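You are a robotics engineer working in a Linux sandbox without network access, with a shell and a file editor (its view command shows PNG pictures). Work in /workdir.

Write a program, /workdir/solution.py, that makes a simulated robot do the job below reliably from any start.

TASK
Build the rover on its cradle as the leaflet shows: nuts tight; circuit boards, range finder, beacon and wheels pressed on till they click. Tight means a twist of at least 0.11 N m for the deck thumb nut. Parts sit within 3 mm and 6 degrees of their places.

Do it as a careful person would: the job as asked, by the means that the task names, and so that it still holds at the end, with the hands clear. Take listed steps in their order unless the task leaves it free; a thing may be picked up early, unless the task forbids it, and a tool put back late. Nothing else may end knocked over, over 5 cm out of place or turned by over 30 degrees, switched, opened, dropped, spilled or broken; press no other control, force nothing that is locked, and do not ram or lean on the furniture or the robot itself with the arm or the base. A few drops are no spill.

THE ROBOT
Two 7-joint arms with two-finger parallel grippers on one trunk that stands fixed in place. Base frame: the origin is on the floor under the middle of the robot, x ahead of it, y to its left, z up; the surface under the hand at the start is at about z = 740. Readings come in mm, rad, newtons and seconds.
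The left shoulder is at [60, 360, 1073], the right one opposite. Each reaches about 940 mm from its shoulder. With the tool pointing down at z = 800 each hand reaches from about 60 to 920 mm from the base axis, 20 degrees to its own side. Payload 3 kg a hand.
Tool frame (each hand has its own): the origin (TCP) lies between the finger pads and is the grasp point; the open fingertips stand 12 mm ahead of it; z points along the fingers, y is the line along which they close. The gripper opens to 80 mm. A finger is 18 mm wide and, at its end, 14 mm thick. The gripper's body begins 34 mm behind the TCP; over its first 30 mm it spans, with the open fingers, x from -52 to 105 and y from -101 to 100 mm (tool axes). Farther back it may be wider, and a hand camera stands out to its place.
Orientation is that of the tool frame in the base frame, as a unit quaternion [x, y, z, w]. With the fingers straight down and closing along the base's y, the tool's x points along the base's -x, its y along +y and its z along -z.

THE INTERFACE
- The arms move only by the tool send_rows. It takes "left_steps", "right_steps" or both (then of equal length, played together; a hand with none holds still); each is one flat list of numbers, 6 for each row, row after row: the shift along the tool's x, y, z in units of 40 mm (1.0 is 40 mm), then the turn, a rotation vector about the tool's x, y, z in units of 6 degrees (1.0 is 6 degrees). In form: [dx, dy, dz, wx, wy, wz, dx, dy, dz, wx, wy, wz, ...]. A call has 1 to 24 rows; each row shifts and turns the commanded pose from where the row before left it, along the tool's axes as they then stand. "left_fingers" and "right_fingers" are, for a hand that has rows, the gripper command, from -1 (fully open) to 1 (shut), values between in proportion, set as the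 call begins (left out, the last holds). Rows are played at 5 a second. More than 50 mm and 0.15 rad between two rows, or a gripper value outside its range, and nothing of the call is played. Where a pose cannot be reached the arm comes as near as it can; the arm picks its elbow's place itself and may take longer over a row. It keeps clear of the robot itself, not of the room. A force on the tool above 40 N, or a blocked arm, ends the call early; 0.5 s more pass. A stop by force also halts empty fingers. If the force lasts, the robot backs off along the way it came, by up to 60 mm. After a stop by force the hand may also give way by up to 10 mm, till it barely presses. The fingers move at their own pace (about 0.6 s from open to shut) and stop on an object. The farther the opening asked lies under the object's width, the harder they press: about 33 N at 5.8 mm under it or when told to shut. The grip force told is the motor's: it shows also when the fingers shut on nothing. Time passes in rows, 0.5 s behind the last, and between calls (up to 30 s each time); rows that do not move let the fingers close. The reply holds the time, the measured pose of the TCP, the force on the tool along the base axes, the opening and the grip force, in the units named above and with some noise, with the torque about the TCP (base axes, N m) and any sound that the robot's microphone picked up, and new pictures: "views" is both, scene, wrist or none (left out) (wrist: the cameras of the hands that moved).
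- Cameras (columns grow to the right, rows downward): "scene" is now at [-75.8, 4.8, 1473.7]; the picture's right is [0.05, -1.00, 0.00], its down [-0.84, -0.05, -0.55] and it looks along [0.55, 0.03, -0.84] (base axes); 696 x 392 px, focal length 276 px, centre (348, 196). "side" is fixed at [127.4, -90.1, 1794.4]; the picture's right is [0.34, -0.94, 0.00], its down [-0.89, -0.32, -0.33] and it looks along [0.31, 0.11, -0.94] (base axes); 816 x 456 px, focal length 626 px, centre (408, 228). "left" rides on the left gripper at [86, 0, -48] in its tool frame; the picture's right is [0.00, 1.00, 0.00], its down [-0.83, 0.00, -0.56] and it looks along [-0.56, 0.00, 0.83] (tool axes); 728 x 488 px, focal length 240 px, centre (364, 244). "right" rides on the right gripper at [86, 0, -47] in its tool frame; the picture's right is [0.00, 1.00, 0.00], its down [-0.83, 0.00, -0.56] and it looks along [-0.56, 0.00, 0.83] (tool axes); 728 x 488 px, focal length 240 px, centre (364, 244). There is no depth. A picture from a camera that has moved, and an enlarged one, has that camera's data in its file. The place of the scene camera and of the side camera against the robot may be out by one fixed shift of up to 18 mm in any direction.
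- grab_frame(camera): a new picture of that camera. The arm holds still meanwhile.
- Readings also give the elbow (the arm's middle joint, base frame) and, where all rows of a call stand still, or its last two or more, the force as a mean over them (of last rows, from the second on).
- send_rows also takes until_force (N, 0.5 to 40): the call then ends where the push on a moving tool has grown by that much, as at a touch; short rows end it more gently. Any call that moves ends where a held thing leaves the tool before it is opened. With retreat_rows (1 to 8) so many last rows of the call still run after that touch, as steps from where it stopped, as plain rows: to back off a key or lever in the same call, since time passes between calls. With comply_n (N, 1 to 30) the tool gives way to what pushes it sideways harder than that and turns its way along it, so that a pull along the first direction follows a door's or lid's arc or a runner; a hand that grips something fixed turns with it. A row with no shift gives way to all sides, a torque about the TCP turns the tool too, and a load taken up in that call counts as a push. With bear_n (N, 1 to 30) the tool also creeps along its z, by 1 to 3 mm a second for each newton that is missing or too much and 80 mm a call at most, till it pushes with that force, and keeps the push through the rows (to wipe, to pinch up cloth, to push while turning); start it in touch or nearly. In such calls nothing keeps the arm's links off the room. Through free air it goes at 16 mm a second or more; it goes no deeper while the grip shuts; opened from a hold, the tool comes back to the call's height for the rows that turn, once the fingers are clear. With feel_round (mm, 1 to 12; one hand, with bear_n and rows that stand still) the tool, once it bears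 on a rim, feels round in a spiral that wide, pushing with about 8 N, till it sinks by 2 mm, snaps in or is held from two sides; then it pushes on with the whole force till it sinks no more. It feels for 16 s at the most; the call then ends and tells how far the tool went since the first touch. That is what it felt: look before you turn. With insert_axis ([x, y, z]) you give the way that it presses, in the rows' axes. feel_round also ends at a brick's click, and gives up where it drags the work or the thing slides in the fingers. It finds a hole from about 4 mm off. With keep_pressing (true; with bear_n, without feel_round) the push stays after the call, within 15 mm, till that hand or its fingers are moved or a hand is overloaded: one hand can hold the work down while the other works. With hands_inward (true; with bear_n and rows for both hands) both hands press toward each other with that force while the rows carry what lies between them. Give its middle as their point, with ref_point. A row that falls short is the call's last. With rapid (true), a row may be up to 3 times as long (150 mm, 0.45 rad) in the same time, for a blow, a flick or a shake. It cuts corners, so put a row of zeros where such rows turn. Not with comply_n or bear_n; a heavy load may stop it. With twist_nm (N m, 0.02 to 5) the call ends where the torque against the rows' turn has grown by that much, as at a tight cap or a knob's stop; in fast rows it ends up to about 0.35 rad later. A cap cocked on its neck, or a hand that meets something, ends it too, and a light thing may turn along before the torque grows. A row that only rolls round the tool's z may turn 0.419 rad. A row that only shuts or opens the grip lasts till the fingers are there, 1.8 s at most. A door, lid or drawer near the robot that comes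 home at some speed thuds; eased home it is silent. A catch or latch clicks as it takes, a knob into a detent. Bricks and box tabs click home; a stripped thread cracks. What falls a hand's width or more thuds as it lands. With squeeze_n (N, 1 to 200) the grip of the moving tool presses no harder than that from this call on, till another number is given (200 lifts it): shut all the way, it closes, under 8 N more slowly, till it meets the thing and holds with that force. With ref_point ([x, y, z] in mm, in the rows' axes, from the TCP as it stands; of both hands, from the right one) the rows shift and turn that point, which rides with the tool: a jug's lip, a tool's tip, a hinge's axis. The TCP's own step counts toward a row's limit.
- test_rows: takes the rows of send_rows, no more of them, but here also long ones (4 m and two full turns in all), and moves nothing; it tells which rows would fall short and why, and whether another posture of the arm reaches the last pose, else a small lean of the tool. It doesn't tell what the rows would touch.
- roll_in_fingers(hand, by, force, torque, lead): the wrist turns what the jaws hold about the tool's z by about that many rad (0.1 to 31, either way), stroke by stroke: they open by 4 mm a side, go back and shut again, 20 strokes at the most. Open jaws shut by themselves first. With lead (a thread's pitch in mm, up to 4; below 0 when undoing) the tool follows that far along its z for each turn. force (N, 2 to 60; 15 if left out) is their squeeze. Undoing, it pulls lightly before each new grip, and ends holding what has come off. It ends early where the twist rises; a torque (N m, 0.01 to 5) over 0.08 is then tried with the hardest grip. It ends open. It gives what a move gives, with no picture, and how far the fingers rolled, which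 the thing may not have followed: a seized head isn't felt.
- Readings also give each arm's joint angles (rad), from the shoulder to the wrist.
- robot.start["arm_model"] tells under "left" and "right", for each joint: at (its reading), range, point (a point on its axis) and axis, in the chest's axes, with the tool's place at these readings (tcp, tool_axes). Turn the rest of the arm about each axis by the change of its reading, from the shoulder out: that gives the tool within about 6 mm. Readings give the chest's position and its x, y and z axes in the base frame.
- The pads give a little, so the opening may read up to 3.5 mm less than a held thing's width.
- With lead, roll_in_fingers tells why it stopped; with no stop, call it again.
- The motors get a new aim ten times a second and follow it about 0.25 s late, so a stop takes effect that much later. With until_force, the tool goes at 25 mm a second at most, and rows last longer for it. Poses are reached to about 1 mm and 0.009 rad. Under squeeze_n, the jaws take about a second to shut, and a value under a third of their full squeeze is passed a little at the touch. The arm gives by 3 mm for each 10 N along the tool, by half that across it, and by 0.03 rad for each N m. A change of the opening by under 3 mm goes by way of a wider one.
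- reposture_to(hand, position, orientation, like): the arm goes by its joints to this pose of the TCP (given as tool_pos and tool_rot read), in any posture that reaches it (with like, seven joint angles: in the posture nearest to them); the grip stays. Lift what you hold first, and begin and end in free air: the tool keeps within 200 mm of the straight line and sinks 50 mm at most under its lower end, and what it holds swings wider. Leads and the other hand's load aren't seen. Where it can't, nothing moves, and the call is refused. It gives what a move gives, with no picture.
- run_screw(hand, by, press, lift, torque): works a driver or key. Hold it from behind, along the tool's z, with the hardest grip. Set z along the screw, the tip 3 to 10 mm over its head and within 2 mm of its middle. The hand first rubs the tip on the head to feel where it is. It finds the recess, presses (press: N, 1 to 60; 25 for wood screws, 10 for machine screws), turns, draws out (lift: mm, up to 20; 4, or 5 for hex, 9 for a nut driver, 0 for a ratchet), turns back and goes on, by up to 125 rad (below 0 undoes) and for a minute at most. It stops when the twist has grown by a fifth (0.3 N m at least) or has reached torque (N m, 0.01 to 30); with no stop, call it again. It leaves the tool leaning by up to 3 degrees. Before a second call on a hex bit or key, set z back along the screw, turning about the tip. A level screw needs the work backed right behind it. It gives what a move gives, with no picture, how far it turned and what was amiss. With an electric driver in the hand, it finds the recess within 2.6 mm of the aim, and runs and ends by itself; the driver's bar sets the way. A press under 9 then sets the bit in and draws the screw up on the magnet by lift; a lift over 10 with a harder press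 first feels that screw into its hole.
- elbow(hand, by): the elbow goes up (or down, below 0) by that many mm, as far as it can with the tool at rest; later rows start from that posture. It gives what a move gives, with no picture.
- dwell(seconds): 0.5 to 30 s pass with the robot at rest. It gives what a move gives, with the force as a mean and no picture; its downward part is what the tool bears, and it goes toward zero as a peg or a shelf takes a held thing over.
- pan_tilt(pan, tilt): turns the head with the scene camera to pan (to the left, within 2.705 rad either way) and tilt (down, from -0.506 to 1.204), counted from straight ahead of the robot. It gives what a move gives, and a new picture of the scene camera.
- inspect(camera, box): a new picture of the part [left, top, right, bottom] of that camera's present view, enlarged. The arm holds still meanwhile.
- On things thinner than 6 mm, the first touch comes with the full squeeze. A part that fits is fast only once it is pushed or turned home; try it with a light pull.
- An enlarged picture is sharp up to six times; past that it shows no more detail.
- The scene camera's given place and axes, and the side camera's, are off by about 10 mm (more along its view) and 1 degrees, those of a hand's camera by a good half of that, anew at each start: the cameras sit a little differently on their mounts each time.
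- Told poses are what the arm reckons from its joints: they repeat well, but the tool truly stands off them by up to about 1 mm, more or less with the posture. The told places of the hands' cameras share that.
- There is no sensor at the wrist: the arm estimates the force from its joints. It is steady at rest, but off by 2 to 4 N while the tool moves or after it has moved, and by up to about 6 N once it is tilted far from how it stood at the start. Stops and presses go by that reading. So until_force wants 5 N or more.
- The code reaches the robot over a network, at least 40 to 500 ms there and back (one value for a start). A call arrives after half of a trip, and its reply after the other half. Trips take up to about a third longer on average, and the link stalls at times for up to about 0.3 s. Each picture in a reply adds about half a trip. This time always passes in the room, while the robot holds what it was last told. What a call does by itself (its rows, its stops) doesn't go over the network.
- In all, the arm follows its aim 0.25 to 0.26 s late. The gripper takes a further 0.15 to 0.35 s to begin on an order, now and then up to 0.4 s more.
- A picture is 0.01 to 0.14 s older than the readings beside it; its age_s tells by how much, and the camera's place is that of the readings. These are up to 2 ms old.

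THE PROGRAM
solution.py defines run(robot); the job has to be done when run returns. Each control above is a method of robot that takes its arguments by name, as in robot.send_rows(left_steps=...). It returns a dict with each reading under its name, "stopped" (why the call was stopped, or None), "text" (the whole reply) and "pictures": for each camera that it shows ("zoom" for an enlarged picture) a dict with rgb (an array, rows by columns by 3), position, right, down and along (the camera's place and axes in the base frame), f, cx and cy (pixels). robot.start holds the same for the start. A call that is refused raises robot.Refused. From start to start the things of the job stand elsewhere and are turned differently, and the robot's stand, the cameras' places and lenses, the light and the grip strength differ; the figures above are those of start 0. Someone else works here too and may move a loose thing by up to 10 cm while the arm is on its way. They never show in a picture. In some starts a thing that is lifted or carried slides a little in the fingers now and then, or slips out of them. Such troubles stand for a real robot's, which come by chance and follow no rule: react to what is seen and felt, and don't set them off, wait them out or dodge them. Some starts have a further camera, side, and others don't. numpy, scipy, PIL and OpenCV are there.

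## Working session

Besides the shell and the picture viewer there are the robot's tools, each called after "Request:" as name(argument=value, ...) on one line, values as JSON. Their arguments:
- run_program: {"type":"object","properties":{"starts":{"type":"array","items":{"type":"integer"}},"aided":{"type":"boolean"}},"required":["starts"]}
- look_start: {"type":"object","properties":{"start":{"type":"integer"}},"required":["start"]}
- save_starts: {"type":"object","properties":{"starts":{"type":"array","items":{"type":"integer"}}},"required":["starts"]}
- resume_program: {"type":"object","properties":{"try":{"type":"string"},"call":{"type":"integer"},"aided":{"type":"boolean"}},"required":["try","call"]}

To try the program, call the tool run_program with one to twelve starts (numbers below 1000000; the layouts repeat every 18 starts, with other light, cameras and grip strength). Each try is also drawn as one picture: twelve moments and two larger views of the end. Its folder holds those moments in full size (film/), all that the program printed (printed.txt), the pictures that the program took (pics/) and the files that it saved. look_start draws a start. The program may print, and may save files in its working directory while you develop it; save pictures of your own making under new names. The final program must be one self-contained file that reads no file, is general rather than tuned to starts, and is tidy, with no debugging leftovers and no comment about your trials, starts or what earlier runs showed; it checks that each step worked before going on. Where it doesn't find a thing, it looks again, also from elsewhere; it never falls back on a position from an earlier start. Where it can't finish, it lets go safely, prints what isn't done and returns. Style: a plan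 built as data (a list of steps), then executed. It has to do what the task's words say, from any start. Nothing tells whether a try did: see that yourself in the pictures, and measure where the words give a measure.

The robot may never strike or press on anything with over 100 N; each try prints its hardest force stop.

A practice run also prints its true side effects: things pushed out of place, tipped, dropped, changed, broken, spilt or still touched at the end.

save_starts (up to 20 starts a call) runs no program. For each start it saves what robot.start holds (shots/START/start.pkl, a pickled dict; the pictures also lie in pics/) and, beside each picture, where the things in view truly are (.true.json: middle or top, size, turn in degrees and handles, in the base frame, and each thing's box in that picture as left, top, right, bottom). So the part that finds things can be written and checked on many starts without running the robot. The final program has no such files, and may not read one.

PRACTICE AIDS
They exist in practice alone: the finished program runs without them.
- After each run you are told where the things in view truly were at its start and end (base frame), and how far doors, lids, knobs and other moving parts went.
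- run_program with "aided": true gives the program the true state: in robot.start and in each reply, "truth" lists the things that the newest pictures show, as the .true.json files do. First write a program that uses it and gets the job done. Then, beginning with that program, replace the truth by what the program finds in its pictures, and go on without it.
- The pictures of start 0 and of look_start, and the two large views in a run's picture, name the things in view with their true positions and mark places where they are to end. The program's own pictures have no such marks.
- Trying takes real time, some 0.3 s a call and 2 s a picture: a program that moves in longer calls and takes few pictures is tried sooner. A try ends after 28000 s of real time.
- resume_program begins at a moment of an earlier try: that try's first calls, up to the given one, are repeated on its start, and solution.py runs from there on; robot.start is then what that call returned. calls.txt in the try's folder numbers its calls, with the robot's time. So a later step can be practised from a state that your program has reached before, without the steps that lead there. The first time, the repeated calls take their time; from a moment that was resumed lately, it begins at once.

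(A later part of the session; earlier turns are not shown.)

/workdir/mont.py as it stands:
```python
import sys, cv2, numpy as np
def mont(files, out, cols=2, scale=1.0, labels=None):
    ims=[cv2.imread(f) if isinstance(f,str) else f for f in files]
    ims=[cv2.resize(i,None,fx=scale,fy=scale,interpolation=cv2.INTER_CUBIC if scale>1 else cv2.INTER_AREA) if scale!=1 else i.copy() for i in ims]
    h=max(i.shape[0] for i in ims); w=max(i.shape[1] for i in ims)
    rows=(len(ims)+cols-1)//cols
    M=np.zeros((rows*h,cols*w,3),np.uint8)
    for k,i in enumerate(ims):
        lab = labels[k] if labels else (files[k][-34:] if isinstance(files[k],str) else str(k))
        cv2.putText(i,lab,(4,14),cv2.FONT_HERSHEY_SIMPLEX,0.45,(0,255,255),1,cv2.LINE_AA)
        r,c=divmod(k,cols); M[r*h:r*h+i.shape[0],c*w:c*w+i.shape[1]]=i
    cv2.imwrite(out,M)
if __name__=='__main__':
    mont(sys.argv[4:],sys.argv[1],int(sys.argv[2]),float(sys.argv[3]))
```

View /workdir/v/b.png

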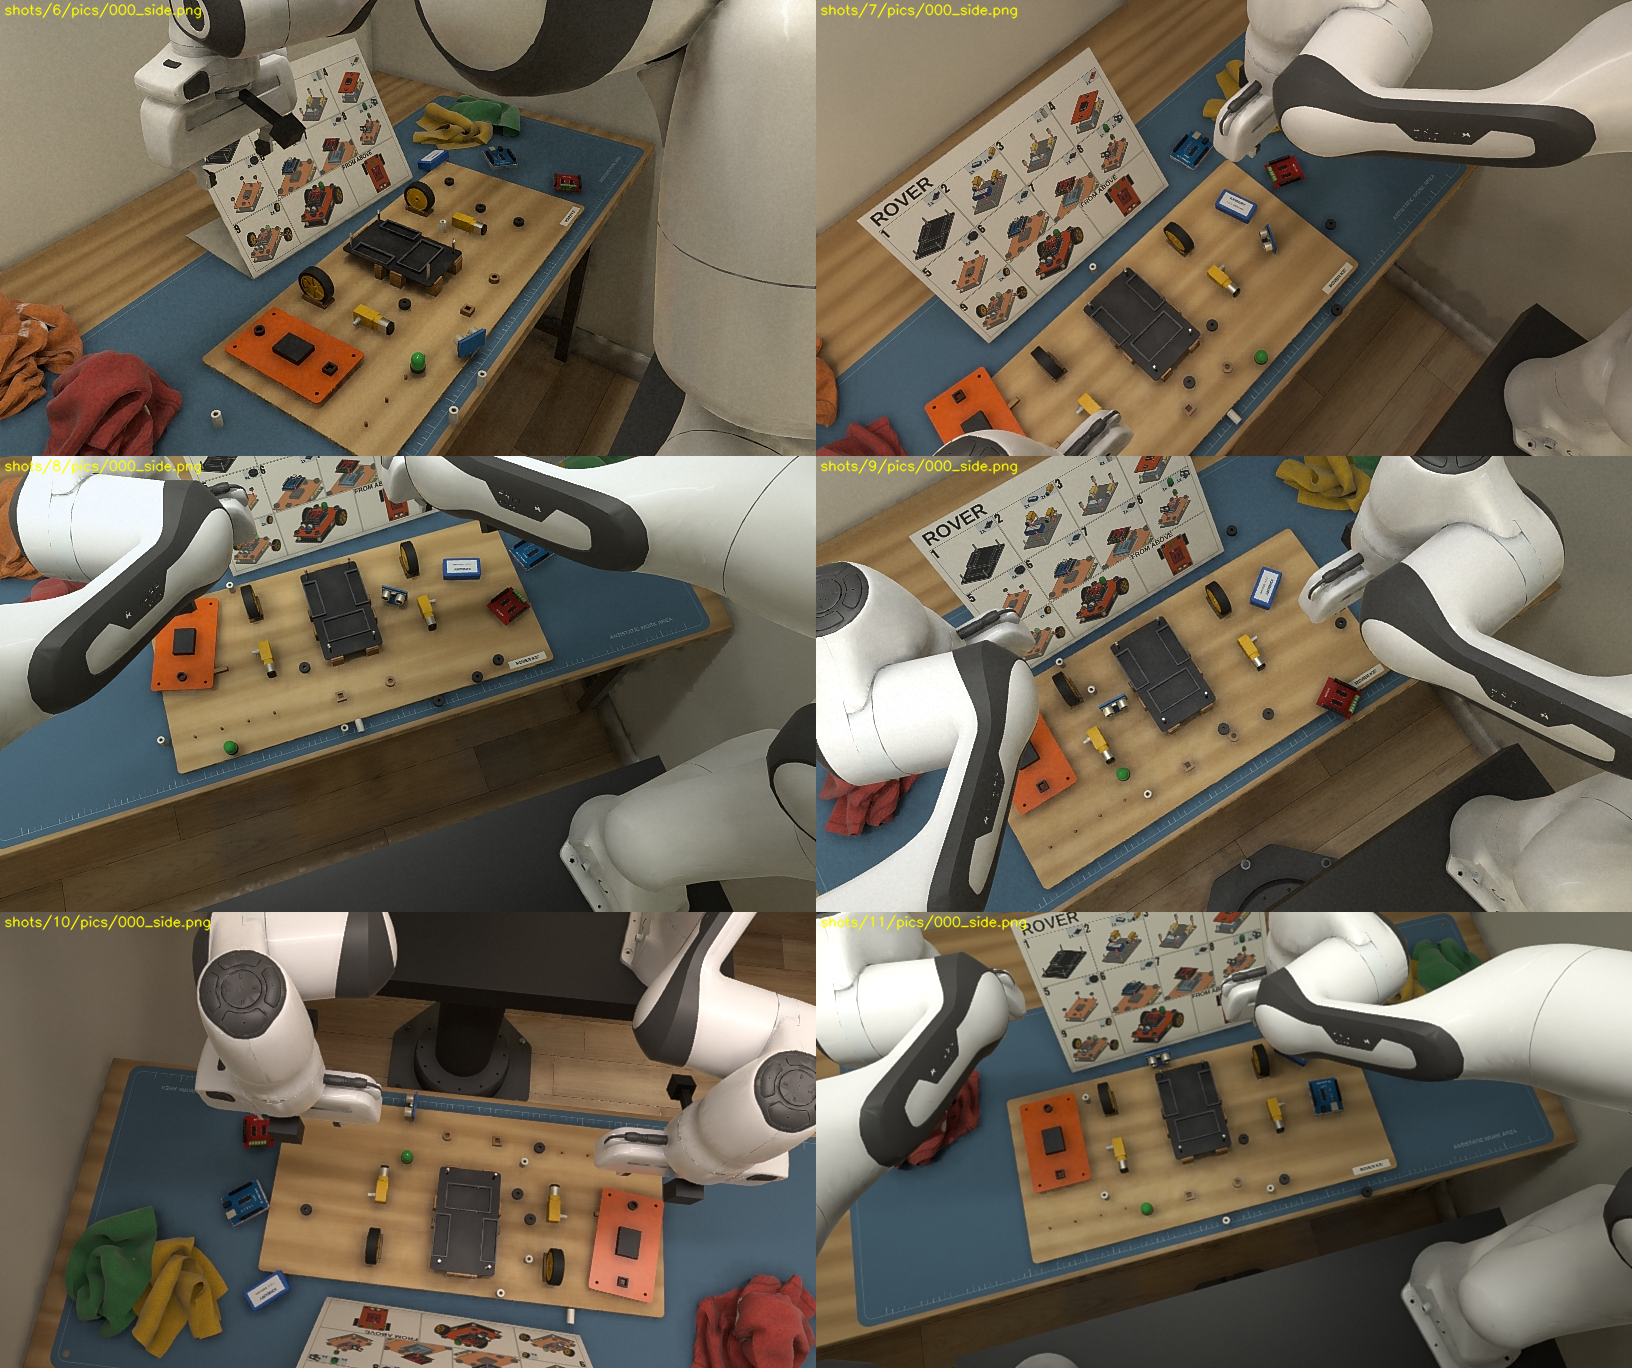

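```bash
cd /workdir; ls -R runs/002_start0; head -c 5000 runs/002_start0/printed.txt; cat runs/002_start0/calls.txt
```

```text
runs/002_start0:
calls.txt
film
film.png
pics
printed.txt
solution.py

runs/002_start0/film:
00_0s.png
01_0s.png
02_0s.png
03_0s.png
04_0s.png
05_0s.png
06_2s.png
07_2s.png
08_2s.png
09_2s.png
10_2s.png
11_2s.png

runs/002_start0/pics:
000_left.json
000_left.png
000_right.json
000_right.png
000_scene.json
000_scene.png
000_side.json
000_side.png
001_zoom.json
001_zoom.png
002_zoom.json
002_zoom.png
003_zoom.json
003_zoom.png
004_zoom.json
004_zoom.png
005_zoom.json
005_zoom.png
006_zoom.json
006_zoom.png
007_zoom.json
007_zoom.png
008_zoom.json
008_zoom.png
009_zoom.json
009_zoom.png
/workdir/runs/002_start0 ['Refused', 'start']
Refused no signature found for builtin type <class '__main__.Refused'>
[{'name': 'gear motor', 'centre': [431.0, 156.0, 759.0], 'size': [22.0, 65.0, 33.0], 'yaw': 87.0, 'tilt': 90, 'foot_top_z': [748.0, 770.0]}, {'name': 'gear motor', 'centre': [432.0, -155.0, 759.0], 'size': [22.0, 65.0, 33.0], 'yaw': 93.0, 'tilt': 90, 'foot_top_z': [748.0, 770.0]}, {'name': 'battery pack', 'centre': [477.0, -234.0, 757.0], 'size': [70.0, 38.0, 19.0], 'yaw': 169.0, 'tilt': 0, 'foot_top_z': [748.0, 767.0]}, {'name': 'deck spacer', 'centre': [319.0, 352.0, 746.0], 'size': [11.0, 11.0, 22.0], 'yaw': -175.0, 'tilt': 90, 'foot_top_z': [740.0, 751.0]}, {'name': 'deck spacer', 'centre': [380.0, 305.0, 759.0], 'size': [11.0, 11.0, 22.0], 'yaw': -37.0, 'tilt': 0, 'foot_top_z': [748.0, 770.0]}, {'name': 'deck spacer', 'centre': [322.0, 301.0, 759.0], 'size': [11.0, 11.0, 22.0], 'yaw': -17.0, 'tilt': 0, 'foot_top_z': [748.0, 770.0]}, {'name': 'deck spacer', 'centre': [598.0, 347.0, 751.0], 'size': [11.0, 11.0, 22.0], 'yaw': -179.0, 'tilt': 0, 'foot_top_z':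 [740.0, 762.0]}, {'name': 'rover deck', 'centre': [490.0, 262.0, 764.0], 'size': [106.0, 176.0, 14.0], 'yaw': -90.0, 'tilt': 0, 'foot_top_z': [757.0, 771.0]}, {'name': 'deck thumb nut', 'centre': [492.0, -102.0, 754.0], 'size': [19.0, 19.0, 12.0], 'yaw': 12.0, 'tilt': 0, 'foot_top_z': [748.0, 760.0]}, {'name': 'deck thumb nut', 'centre': [253.0, -28.0, 746.0], 'size': [19.0, 19.0, 12.0], 'yaw': -141.0, 'tilt': 0, 'foot_top_z': [740.0, 752.0]}, {'name': 'deck thumb nut', 'centre': [576.0, -353.0, 750.0], 'size': [19.0, 19.0, 12.0], 'yaw': -9.0, 'tilt': 90, 'foot_top_z': [736.0, 763.0]}, {'name': 'deck thumb nut', 'centre': [351.0, -89.0, 754.0], 'size': [19.0, 19.0, 12.0], 'yaw': -149.0, 'tilt': 0, 'foot_top_z': [748.0, 760.0]}, {'name': 'rover controller', 'centre': [433.0, -436.0, 749.0], 'size': [56.0, 70.0, 18.0], 'yaw': 55.0, 'tilt': 0, 'foot_top_z': [740.0, 758.0]}, {'name': 'motor shield', 'centre': [287.0, -134.0, 753.0], 'size': [54.0, 62.0, 18.0], 'yaw': 159.0, 'tilt': 9, 'foot_top_z': [739.0, 767.0]}, {'name': 'range finder', 'centre': [272.0, 366.0, 761.0], 'size': [48.0, 19.0, 41.0], 'yaw': -135.0, 'tilt': 0, 'foot_top_z': [740.0, 781.0]}, {'name': 'rover beacon', 'centre': [395.0, 97.0, 765.0], 'size': [22.0, 22.0, 35.0], 'yaw': -116.0, 'tilt': 0, 'foot_top_z': [748.0, 783.0]}]
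3.56 times; it has an f, cx and cy of its own
1.1135621070861816
{'position': array([ -75.8,    4.8, 1473.7]), 'right': array([ 0.0541, -0.9985,  0.    ]), 'down': array([-0.8352, -0.0452, -0.5481]), 'along': array([ 0.5473,  0.0297, -0.8364]), 'f': 983.1, 'cx': 260.7, 'cy': 573.7, 'age_s': 0.106, 'rgb': (392, 696, 3)}
3.25 times; it has an f, cx and cy of its own
7.476545810699463
{'position': array([ 406.3,  227.8, 1147. ]), 'right': array([-2.8e-03,  1.0e+00,  2.0e-04]), 'down': array([0.8274, 0.0023, 0.5617]), 'along': array([ 0.5617,  0.0017, -0.8274]), 'f': 782.3, 'cx': 897.5, 'cy': 598.6, 'age_s': 0.112, 'rgb': (488, 728, 3)}
{'position': array([ 406.3,  227.8, 1147. ]), 'right': array([-2.8e-03,  1.0e+00,  2.0e-04]), 'down': array([0.8273, 0.0022, 0.5617]), 'along': array([ 0.5617,  0.0017, -0.8273]), 'f': 547.0, 'cx': 782.6, 'cy': 71.1, 'age_s': 0.102, 'rgb': (488, 728, 3)}
dict_keys(['stopped', 'text', '2.27 times; it has an f, cx and cy of its own', 'truth', 'pictures'])
[{'name': 'gear motor', 'centre': [431.0, 156.0, 759.0], 'size': [22.0, 65.0, 33.0], 'yaw': 87.0, 'tilt': 90, 'foot_top_z': [748.0, 770.0]}, {'name': 'gear motor', 'centre': [432.0, -155.0, 759.0], 'size': [22.0, 65.0, 33.0], 'yaw': 93.0, 'tilt': 90, 'foot_top_z': [748.0, 770.0]}, {'name': 'battery pack', 'centre': [477.0, -234.0, 757.0], 'size': [70.0, 38.0, 19.0], 'yaw': 169.0, 'tilt': 0, 'foot_top_z': [748.0, 767.0]}, {'name': 'deck spacer', 'centre': [319.0, 352.0, 746.0], 'size': [11.0, 11.0, 22.0], 'yaw': -175.0, 'tilt': 90, 'foot_top_z': [740.0, 751.0]}, {'name': 'deck spacer', 'centre': [380.0, 305.0, 759.0], 'size': [11.0, 11.0, 22.0], 'yaw': -37.0, 'tilt': 0, 'foot_top_z': [748.0, 770.0]}, {'name': 'deck spacer', 'centre': [322.0, 301.0, 759.0], 'size': [11.0, 11.0, 22.0], 'yaw': -17.0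, 'tilt': 0, 'foot_top_z': [748.0, 770.0]}, {'name': 'deck spacer', 'centre': [598.0, 347.0, 751.0], 'size': [11.0, 11.0, 22.0], 'yaw': -179.0, 'tilt': 0, 'foot_top_z': [740.0, 762.0]}, {'name': 'rover deck', 'centre': [490.0, 262.0, 764.0], 'size': [106.0, 176.0, 14.0], 'yaw': -90.0, 'tilt': 0, 'foot_top_z': [757.0, 771.0]}, {'name': 'deck thumb nut', 'centre': [492.0, -102.0, 754.0], 'size': [19.0, 19.0, 12.0], 'yaw': 12.0, 'tilt': 0, 'foot_top_z': [748.0, 760.0]}, {'name': 'deck thumb nut', 'centre': [253.0, -28.0, 746.0], 'size': [19.0, 19.0, 12.0], 'yaw': -141.0, 'tilt': 0, 'foot_top_z': [740.0, 752.0]}, {'name': 'deck thumb nut', 'centre': [576.0, -353.0, 750.0], 'size': [19.0, 19.0, 12.0], 'yaw': -9.0, 'tilt': 90, 'foot_top_z': [736.0, 763.0]}, {'name': 'deck thumb nut', 'cen1 0.1 s inspect
2 0.3 s inspect
3 0.5 s inspect
4 0.7 s inspect
5 1.0 s inspect
6 1.2 s inspect
7 1.4 s inspect
8 1.6 s inspect
9 1.8 s inspect
```

```bash
cd /workdir; python3 mont.py v/a.png 2 1 runs/002_start0/pics/00{2,3,4,5,6,7}_zoom.png
```

```text
(no output)
```

View /workdir/v/a.png

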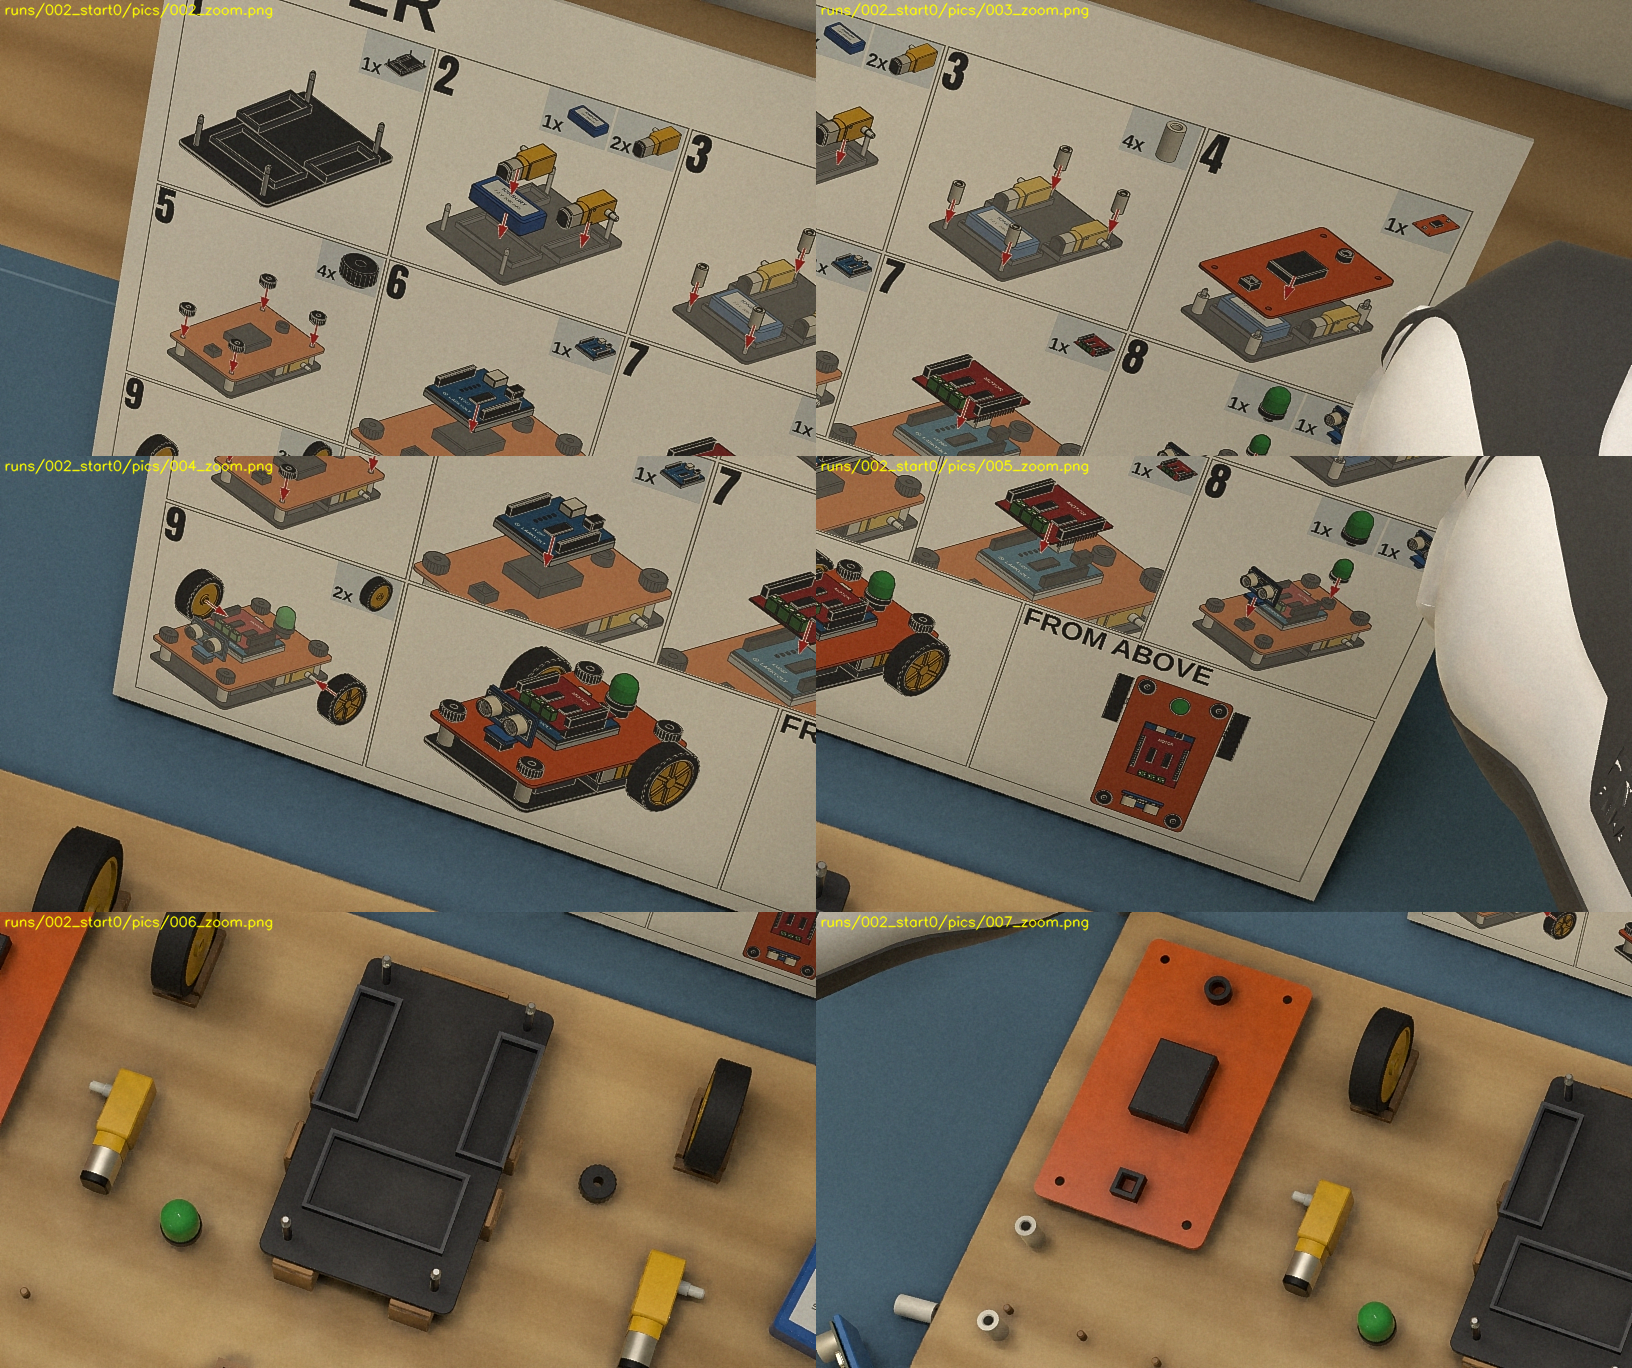

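View /workdir/runs/002_start0/film.png

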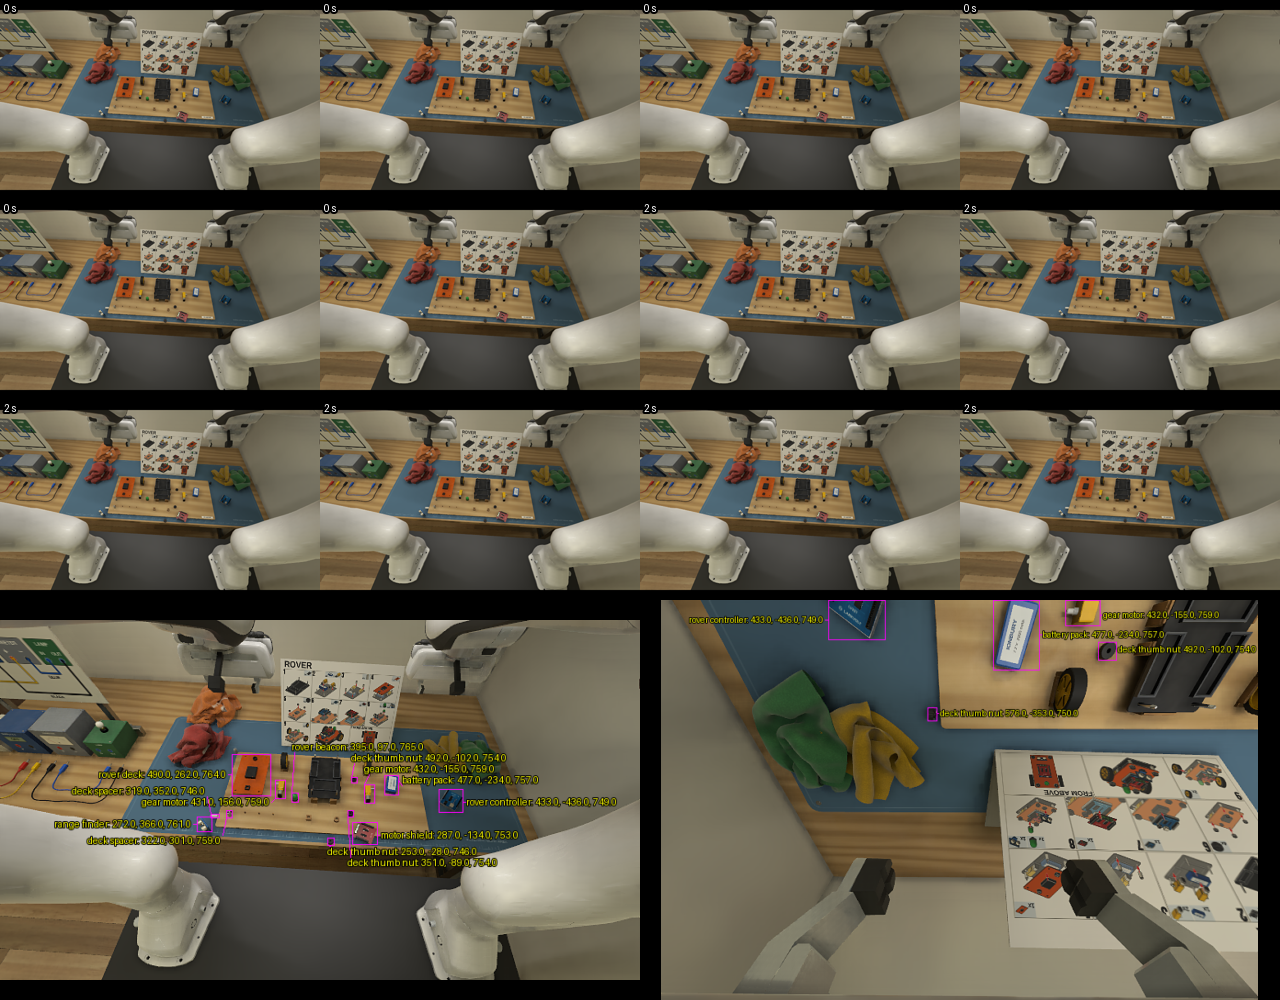

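```bash
mkdir -p /workdir/dev; cd /workdir/dev; cat > xlib.py <<'EOF'
import numpy as np, time, json, pickle
from scipy.spatial.transform import Rotation as Rot
R0=np.diag([-1.,1,-1])
def rz(d): return Rot.from_euler('z',d,degrees=True).as_matrix()
def ry(d): return Rot.from_euler('y',d,degrees=True).as_matrix()
def rx(d): return Rot.from_euler('x',d,degrees=True).as_matrix()
def down(yaw=0,tilt=0,roll=0): return rz(yaw)@ry(tilt)@rx(roll)@R0
class X:
    def __init__(s,robot):
        s.r=robot; s.st=dict(robot.start); s.n=0; s.log=[]
    def call(s,name,**kw):
        r=getattr(s.r,name)(**kw); s.n+=1
        if 'left_tool_pos' in r: s.st.update(r)
        s.last=r
        s.log.append(dict(n=s.n,name=name,kw=kw,st={k:v for k,v in s.st.items() if k not in('pictures','arm_model','text')},text=r.get('text')))
        return r
    def save(s): pickle.dump(s.log,open('log.pkl','wb'))
    def pose(s,h): return np.array(s.st[h+'_tool_pos'],float),Rot.from_quat(s.st[h+'_tool_rot']).as_matrix()
    def rows(s,p0,Ra,p1,Rb,step=45,ang=0.14,n=None):
        rv=Rot.from_matrix(Ra.T@Rb).as_rotvec()
        if n is None: n=max(1,int(np.ceil(max(np.linalg.norm(p1-p0)/step,np.linalg.norm(rv)/ang))))
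        out=[]; R=Ra
        for i in range(n):
            out.append(list(R.T@(p1-p0)/n/40)+list(rv/n/np.radians(6)))
            R=R@Rot.from_rotvec(rv/n).as_matrix()
        return out
    def move(s,h,p=None,R=None,step=45,ang=0.14,still=0,**kw):
        p0,Ra=s.pose(h)
        p=p0 if p is None else np.array(p,float); R=Ra if R is None else R
        rows=s.rows(p0,Ra,p,R,step,ang)+[[0]*6]*still
        for i in range(0,len(rows),24):
            r=s.call('send_rows',**{h+'_steps':[float(x) for q in rows[i:i+24] for x in q]},**kw)
            if r['stopped']: print('STOP',r['stopped']); break
        p1,R1=s.pose(h)
        s.err=(p1-p,np.degrees(Rot.from_matrix(R1@R.T).as_rotvec()))
        return r
    def zoom(s,cam,box): return s.call('inspect',camera=cam,box=[int(round(b)) for b in box])['pictures']['zoom']
    def grab(s,cam): return s.call('grab_frame',camera=cam)['pictures'][cam]
    def camfor(s,target,dist,yaw=0,tilt=0,roll=0):
        R=down(yaw,tilt,roll); al=R@np.array([-.5617,0,.8274])
        return np.array(target)-al*dist-R@np.array([86,0,-48.]),R
    def zoomat(s,cam,P,size,pic=None):
        p,R=s.pose(cam); c=p+R@np.array([86,0,-48.]); d=R.T@(np.array(P)-c)
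        f=s.r.start['pictures'][cam]['f']
        z=d@[-.5617,0,.8274]; u=364+f*d[1]/z; v=244+f*(d@[-.8274,0,-.5617])/z
        hh=max(size/2*f/z,40); ww=hh*728/488
        return s.zoom(cam,[max(0,u-ww),max(0,v-hh),min(728,u+ww),min(488,v+hh)])
def project(c,P):
    d=np.asarray(P,float)-c['position']; z=d@np.array(c['along'])
    return np.stack([c['cx']+c['f']*(d@np.array(c['right']))/z,c['cy']+c['f']*(d@np.array(c['down']))/z],-1)
EOF
cat > e1.py <<'EOF'
def run(robot):
    x=X(robot); np.set_printoptions(precision=2,suppress=True)
    t=time.time()
    r=x.move('right',[520,-420,1050]); print(r['text']); print(r.keys()); print(x.err)
    # leaflet close up
    p,R=x.camfor([740,0,870],330,0,-20)
    r=x.move('left',p,R); print(x.err,x.st['left_joint angles'])
    x.grab('left')
    for b in ([200,100,400,240],[340,100,540,240],[200,200,400,340],[340,200,540,340],[200,290,400,430],[340,290,540,430]):
        x.zoom('left',b)
    C=[490,0,775]
    for yaw,tilt,d in ((0,30,240),(0,0,240),(-60,0,240),(-90,0,240),(45,0,240),(-90,25,240),(-135,0,280)):
        p,R=x.camfor(C,d,yaw,tilt)
        r=x.move('left',p,R); print(x.n,p,x.err,x.st['left_joint angles'],r['clock'],time.time()-t)
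        x.zoomat('left',C,200)
    x.call('pan_tilt',pan=0.0,tilt=0.9)
    x.zoom('scene',[250,60,450,260])
    x.zoom('side',[250,0,650,300])
    print(time.time()-t)
    x.save()
EOF
cat xlib.py e1.py > ../solution.py
```

```text
(no output)
```

Request:
run_program(starts=[0])

```text
start 0: the program ran to its end; ended at 25 s after 26 calls; force stops 0; side effects: none; picture: runs/003_start0/film.png
truly, at the start (base frame, mm): gear motor middle [431.0, 156.0, 759.0], turned 87.0 degrees; gear motor middle [432.0, -155.0, 759.0], turned 93.0 degrees; battery pack middle [477.0, -234.0, 757.0], turned 169.0 degrees; deck spacer middle [319.0, 352.0, 746.0], turned -175.0 degrees; deck spacer middle [380.0, 305.0, 759.0], turned -37.0 degrees; deck spacer middle [322.0, 301.0, 759.0], turned -17.0 degrees; deck spacer middle [598.0, 347.0, 751.0], turned -179.0 degrees; rover deck middle [490.0, 262.0, 764.0], turned -90.0 degrees; deck thumb nut middle [492.0, -102.0, 754.0], turned 12.0 degrees; deck thumb nut middle [253.0, -28.0, 746.0], turned -141.0 degrees; deck thumb nut middle [576.0, -353.0, 750.0], turned -9.0 degrees; deck thumb nut middle [351.0, -89.0, 754.0], turned -149.0 degrees; rover controller middle [433.0, -436.0, 749.0], turned 55.0 degrees; motor shield middle [287.0, -134.0, 753.0], turned 159.0 degrees; range finder middle [272.0, 366.0, 761.0], turned -135.0 degrees; rover beacon middle [395.0, 97.0, 765.0], turned -116.0 degrees
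truly, at the end (base frame, mm): gear motor middle [431.0, 156.0, 759.0], turned 87.0 degrees; gear motor middle [432.0, -155.0, 759.0], turned 93.0 degrees; battery pack middle [477.0, -234.0, 757.0], turned 169.0 degrees; deck spacer middle [319.0, 352.0, 746.0], turned -175.0 degrees; deck spacer middle [380.0, 305.0, 759.0], turned -37.0 degrees; deck spacer middle [322.0, 301.0, 759.0], turned -17.0 degrees; deck spacer middle [598.0, 347.0, 751.0], turned -179.0 degrees; rover deck middle [490.0, 262.0, 764.0], turned -90.0 degrees; deck thumb nut middle [492.0, -102.0, 754.0], turned 12.0 degrees; deck thumb nut middle [253.0, -28.0, 746.0], turned -141.0 degrees; deck thumb nut middle [576.0, -353.0, 750.0], turned -9.0 degrees; deck thumb nut middle [351.0, -89.0, 754.0], turned -149.0 degrees; rover controller middle [433.0, -436.0, 749.0], turned 55.0 degrees; motor shield middle [287.0, -134.0, 753.0], turned 159.0 degrees; range finder middle [272.0, 366.0, 761.0], turned -135.0 degrees; rover beacon middle [395.0, 97.0, 765.0], turned -116.0 degrees
 [0.1, -0.9, 0.8]
left_wrist_torque: [-0.01, -0.02, 0.04]
left_gripper_width: 80.0
left_grasp_force: 0.1
left_joint angles: [0.161, -0.316, 0.126, 2.334, 0.044, 1.122, 0.264]
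left_elbow: [37.9, 352.9, 1398.9]
right_tool_pos: [519.2, -420.1, 1050.1]
right_tool_rot: [-0.001, 1.0, 0.0, 0.0]
right_contact_force: [0.1, 0.6, -0.7]
right_wrist_torque: [0.07, -0.13, -0.08]
right_gripper_width: 80.0
right_grasp_force: 0.1
right_joint angles: [-0.019, -0.229, -0.106, 2.381, -0.028, 0.988, -0.108]
right_elbow: [68.1, -368.9, 1399.1]
right joints allow a turn about the tool's z of: [2.269, -3.665]
chest position: [0.0, -0.1, 1073.1]
chest axes: [[1.0, -0.0002, 0.0], [0.0002, 1.0, 0.0001], [0.0, -0.0001, 1.0]]
head pan, tilt: [0.054, 0.991]
dict_keys(['stopped', 'text', 'clock', 'left_tool_pos', 'left_tool_rot', 'left_contact_force', 'left_wrist_torque', 'left_gripper_width', 'left_grasp_force', 'left_joint angles', 'left_elbow', 'right_tool_pos', 'right_tool_rot', 'right_contact_force', 'right_wrist_torque', 'right_gripper_width', 'right_grasp_force', 'right_joint angles', 'right_elbow', "right joints allow a turn about the tool's z of", 'chest position', 'chest axes', 'head pan, tilt', 'pictures'])
(array([-0.8, -0.1,  0.1]), array([0., 0., 0.]))
(array([ 0.34,  0.4 , -0.39]), array([ 0.04,  0.19, -0.23])) [0.291, 0.14, 0.367, 2.049, -0.394, 0.719, 0.913]
10 [523.02   0.   929.81] (array([-0.22, -0.6 ,  0.39]), array([-0.38,  0.13,  0.34])) [0.211, 0.572, 0.431, 1.663, 0.08, 1.379, 0.6] 6.9 9.35907244682312
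12 [441.19   0.   925.58] (array([ 0.51,  0.8 , -0.48]), array([ 0.34, -0.23, -0.23])) [0.318, 0.161, 0.438, 2.299, -0.115, 0.703, 0.836] 8.7 11.797976970672607
14 [465.6   42.27 925.58] (array([ 0.2 , -0.57, -0.28]), array([-0.27, -0.24,  0.1 ])) [0.171, 0.136, 0.49, 2.335, -0.101, 0.684, -0.309] 11.1 14.539091348648071
16 [490.    48.81 925.58] (array([-0.4 ,  0.39,  0.92]), array([ 0.41,  0.24, -0.  ])) [0.113, 0.183, 0.515, 2.272, -0.14, 0.721, -0.845] 12.7 16.697946310043335
18 [455.49 -34.51 925.58] (array([-0.19,  0.11, -0.18]), array([-0.11, -0.04,  0.18])) [0.496, 0.237, 0.291, 2.18, -0.101, 0.735, 1.644] 17.0 21.19998788833618
20 [490.  -19.4 932.1] (array([ 0.7, -0.4, -0.6]), array([ 0.24,  0.31, -0.26])) [0.344, 0.48, 0.532, 1.817, -0.532, 1.311, -0.463] 21.2 25.92552900314331
22 [540.4   50.4  958.67] (array([-0.9 ,  0.8 , -0.17]), array([-0.44, -0.43,  0.03])) [-0.112, 0.26, 0.703, 2.119, -0.223, 0.826, -1.63] 23.6 29.41695499420166
33.5786657333374
```

```bash
cd /workdir; ls runs/003_start0/pics | grep png; python3 - <<'EOF'
import cv2,sys
sys.path.insert(0,'/workdir')
from mont import mont
ims=[cv2.rotate(cv2.imread(f'runs/003_start0/pics/{i:03d}_zoom.png'),cv2.ROTATE_180) for i in (9,8,7,6,5,4)]
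mont(ims,'v/a.png',2)
mont([f'runs/003_start0/pics/{i:03d}_zoom.png' for i in (11,13,15,17,19,21)],'v/b.png',2)
EOF
```

```text
000_left.png
000_right.png
000_scene.png
000_side.png
003_left.png
004_zoom.png
005_zoom.png
006_zoom.png
007_zoom.png
008_zoom.png
009_zoom.png
012_zoom.png
014_zoom.png
016_zoom.png
019_zoom.png
021_zoom.png
024_zoom.png
026_zoom.png
027_scene.png
028_zoom.png
029_zoom.png[ WARN:0@0.178] global loadsave.cpp:275 findDecoder imread_('runs/003_start0/pics/011_zoom.png'): can't open/read file: check file path/integrity
[ WARN:0@0.178] global loadsave.cpp:275 findDecoder imread_('runs/003_start0/pics/013_zoom.png'): can't open/read file: check file path/integrity
[ WARN:0@0.178] global loadsave.cpp:275 findDecoder imread_('runs/003_start0/pics/015_zoom.png'): can't open/read file: check file path/integrity
[ WARN:0@0.178] global loadsave.cpp:275 findDecoder imread_('runs/003_start0/pics/017_zoom.png'): can't open/read file: check file path/integrity
Traceback (most recent call last):
  File "<stdin>", line 6, in <module>
  File "/workdir/mont.py", line 4, in mont
    ims=[cv2.resize(i,None,fx=scale,fy=scale,interpolation=cv2.INTER_CUBIC if scale>1 else cv2.INTER_AREA) if scale!=1 else i.copy() for i in ims]
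                                                                                                                            ^^^^^^
AttributeError: 'NoneType' object has no attribute 'copy'
```

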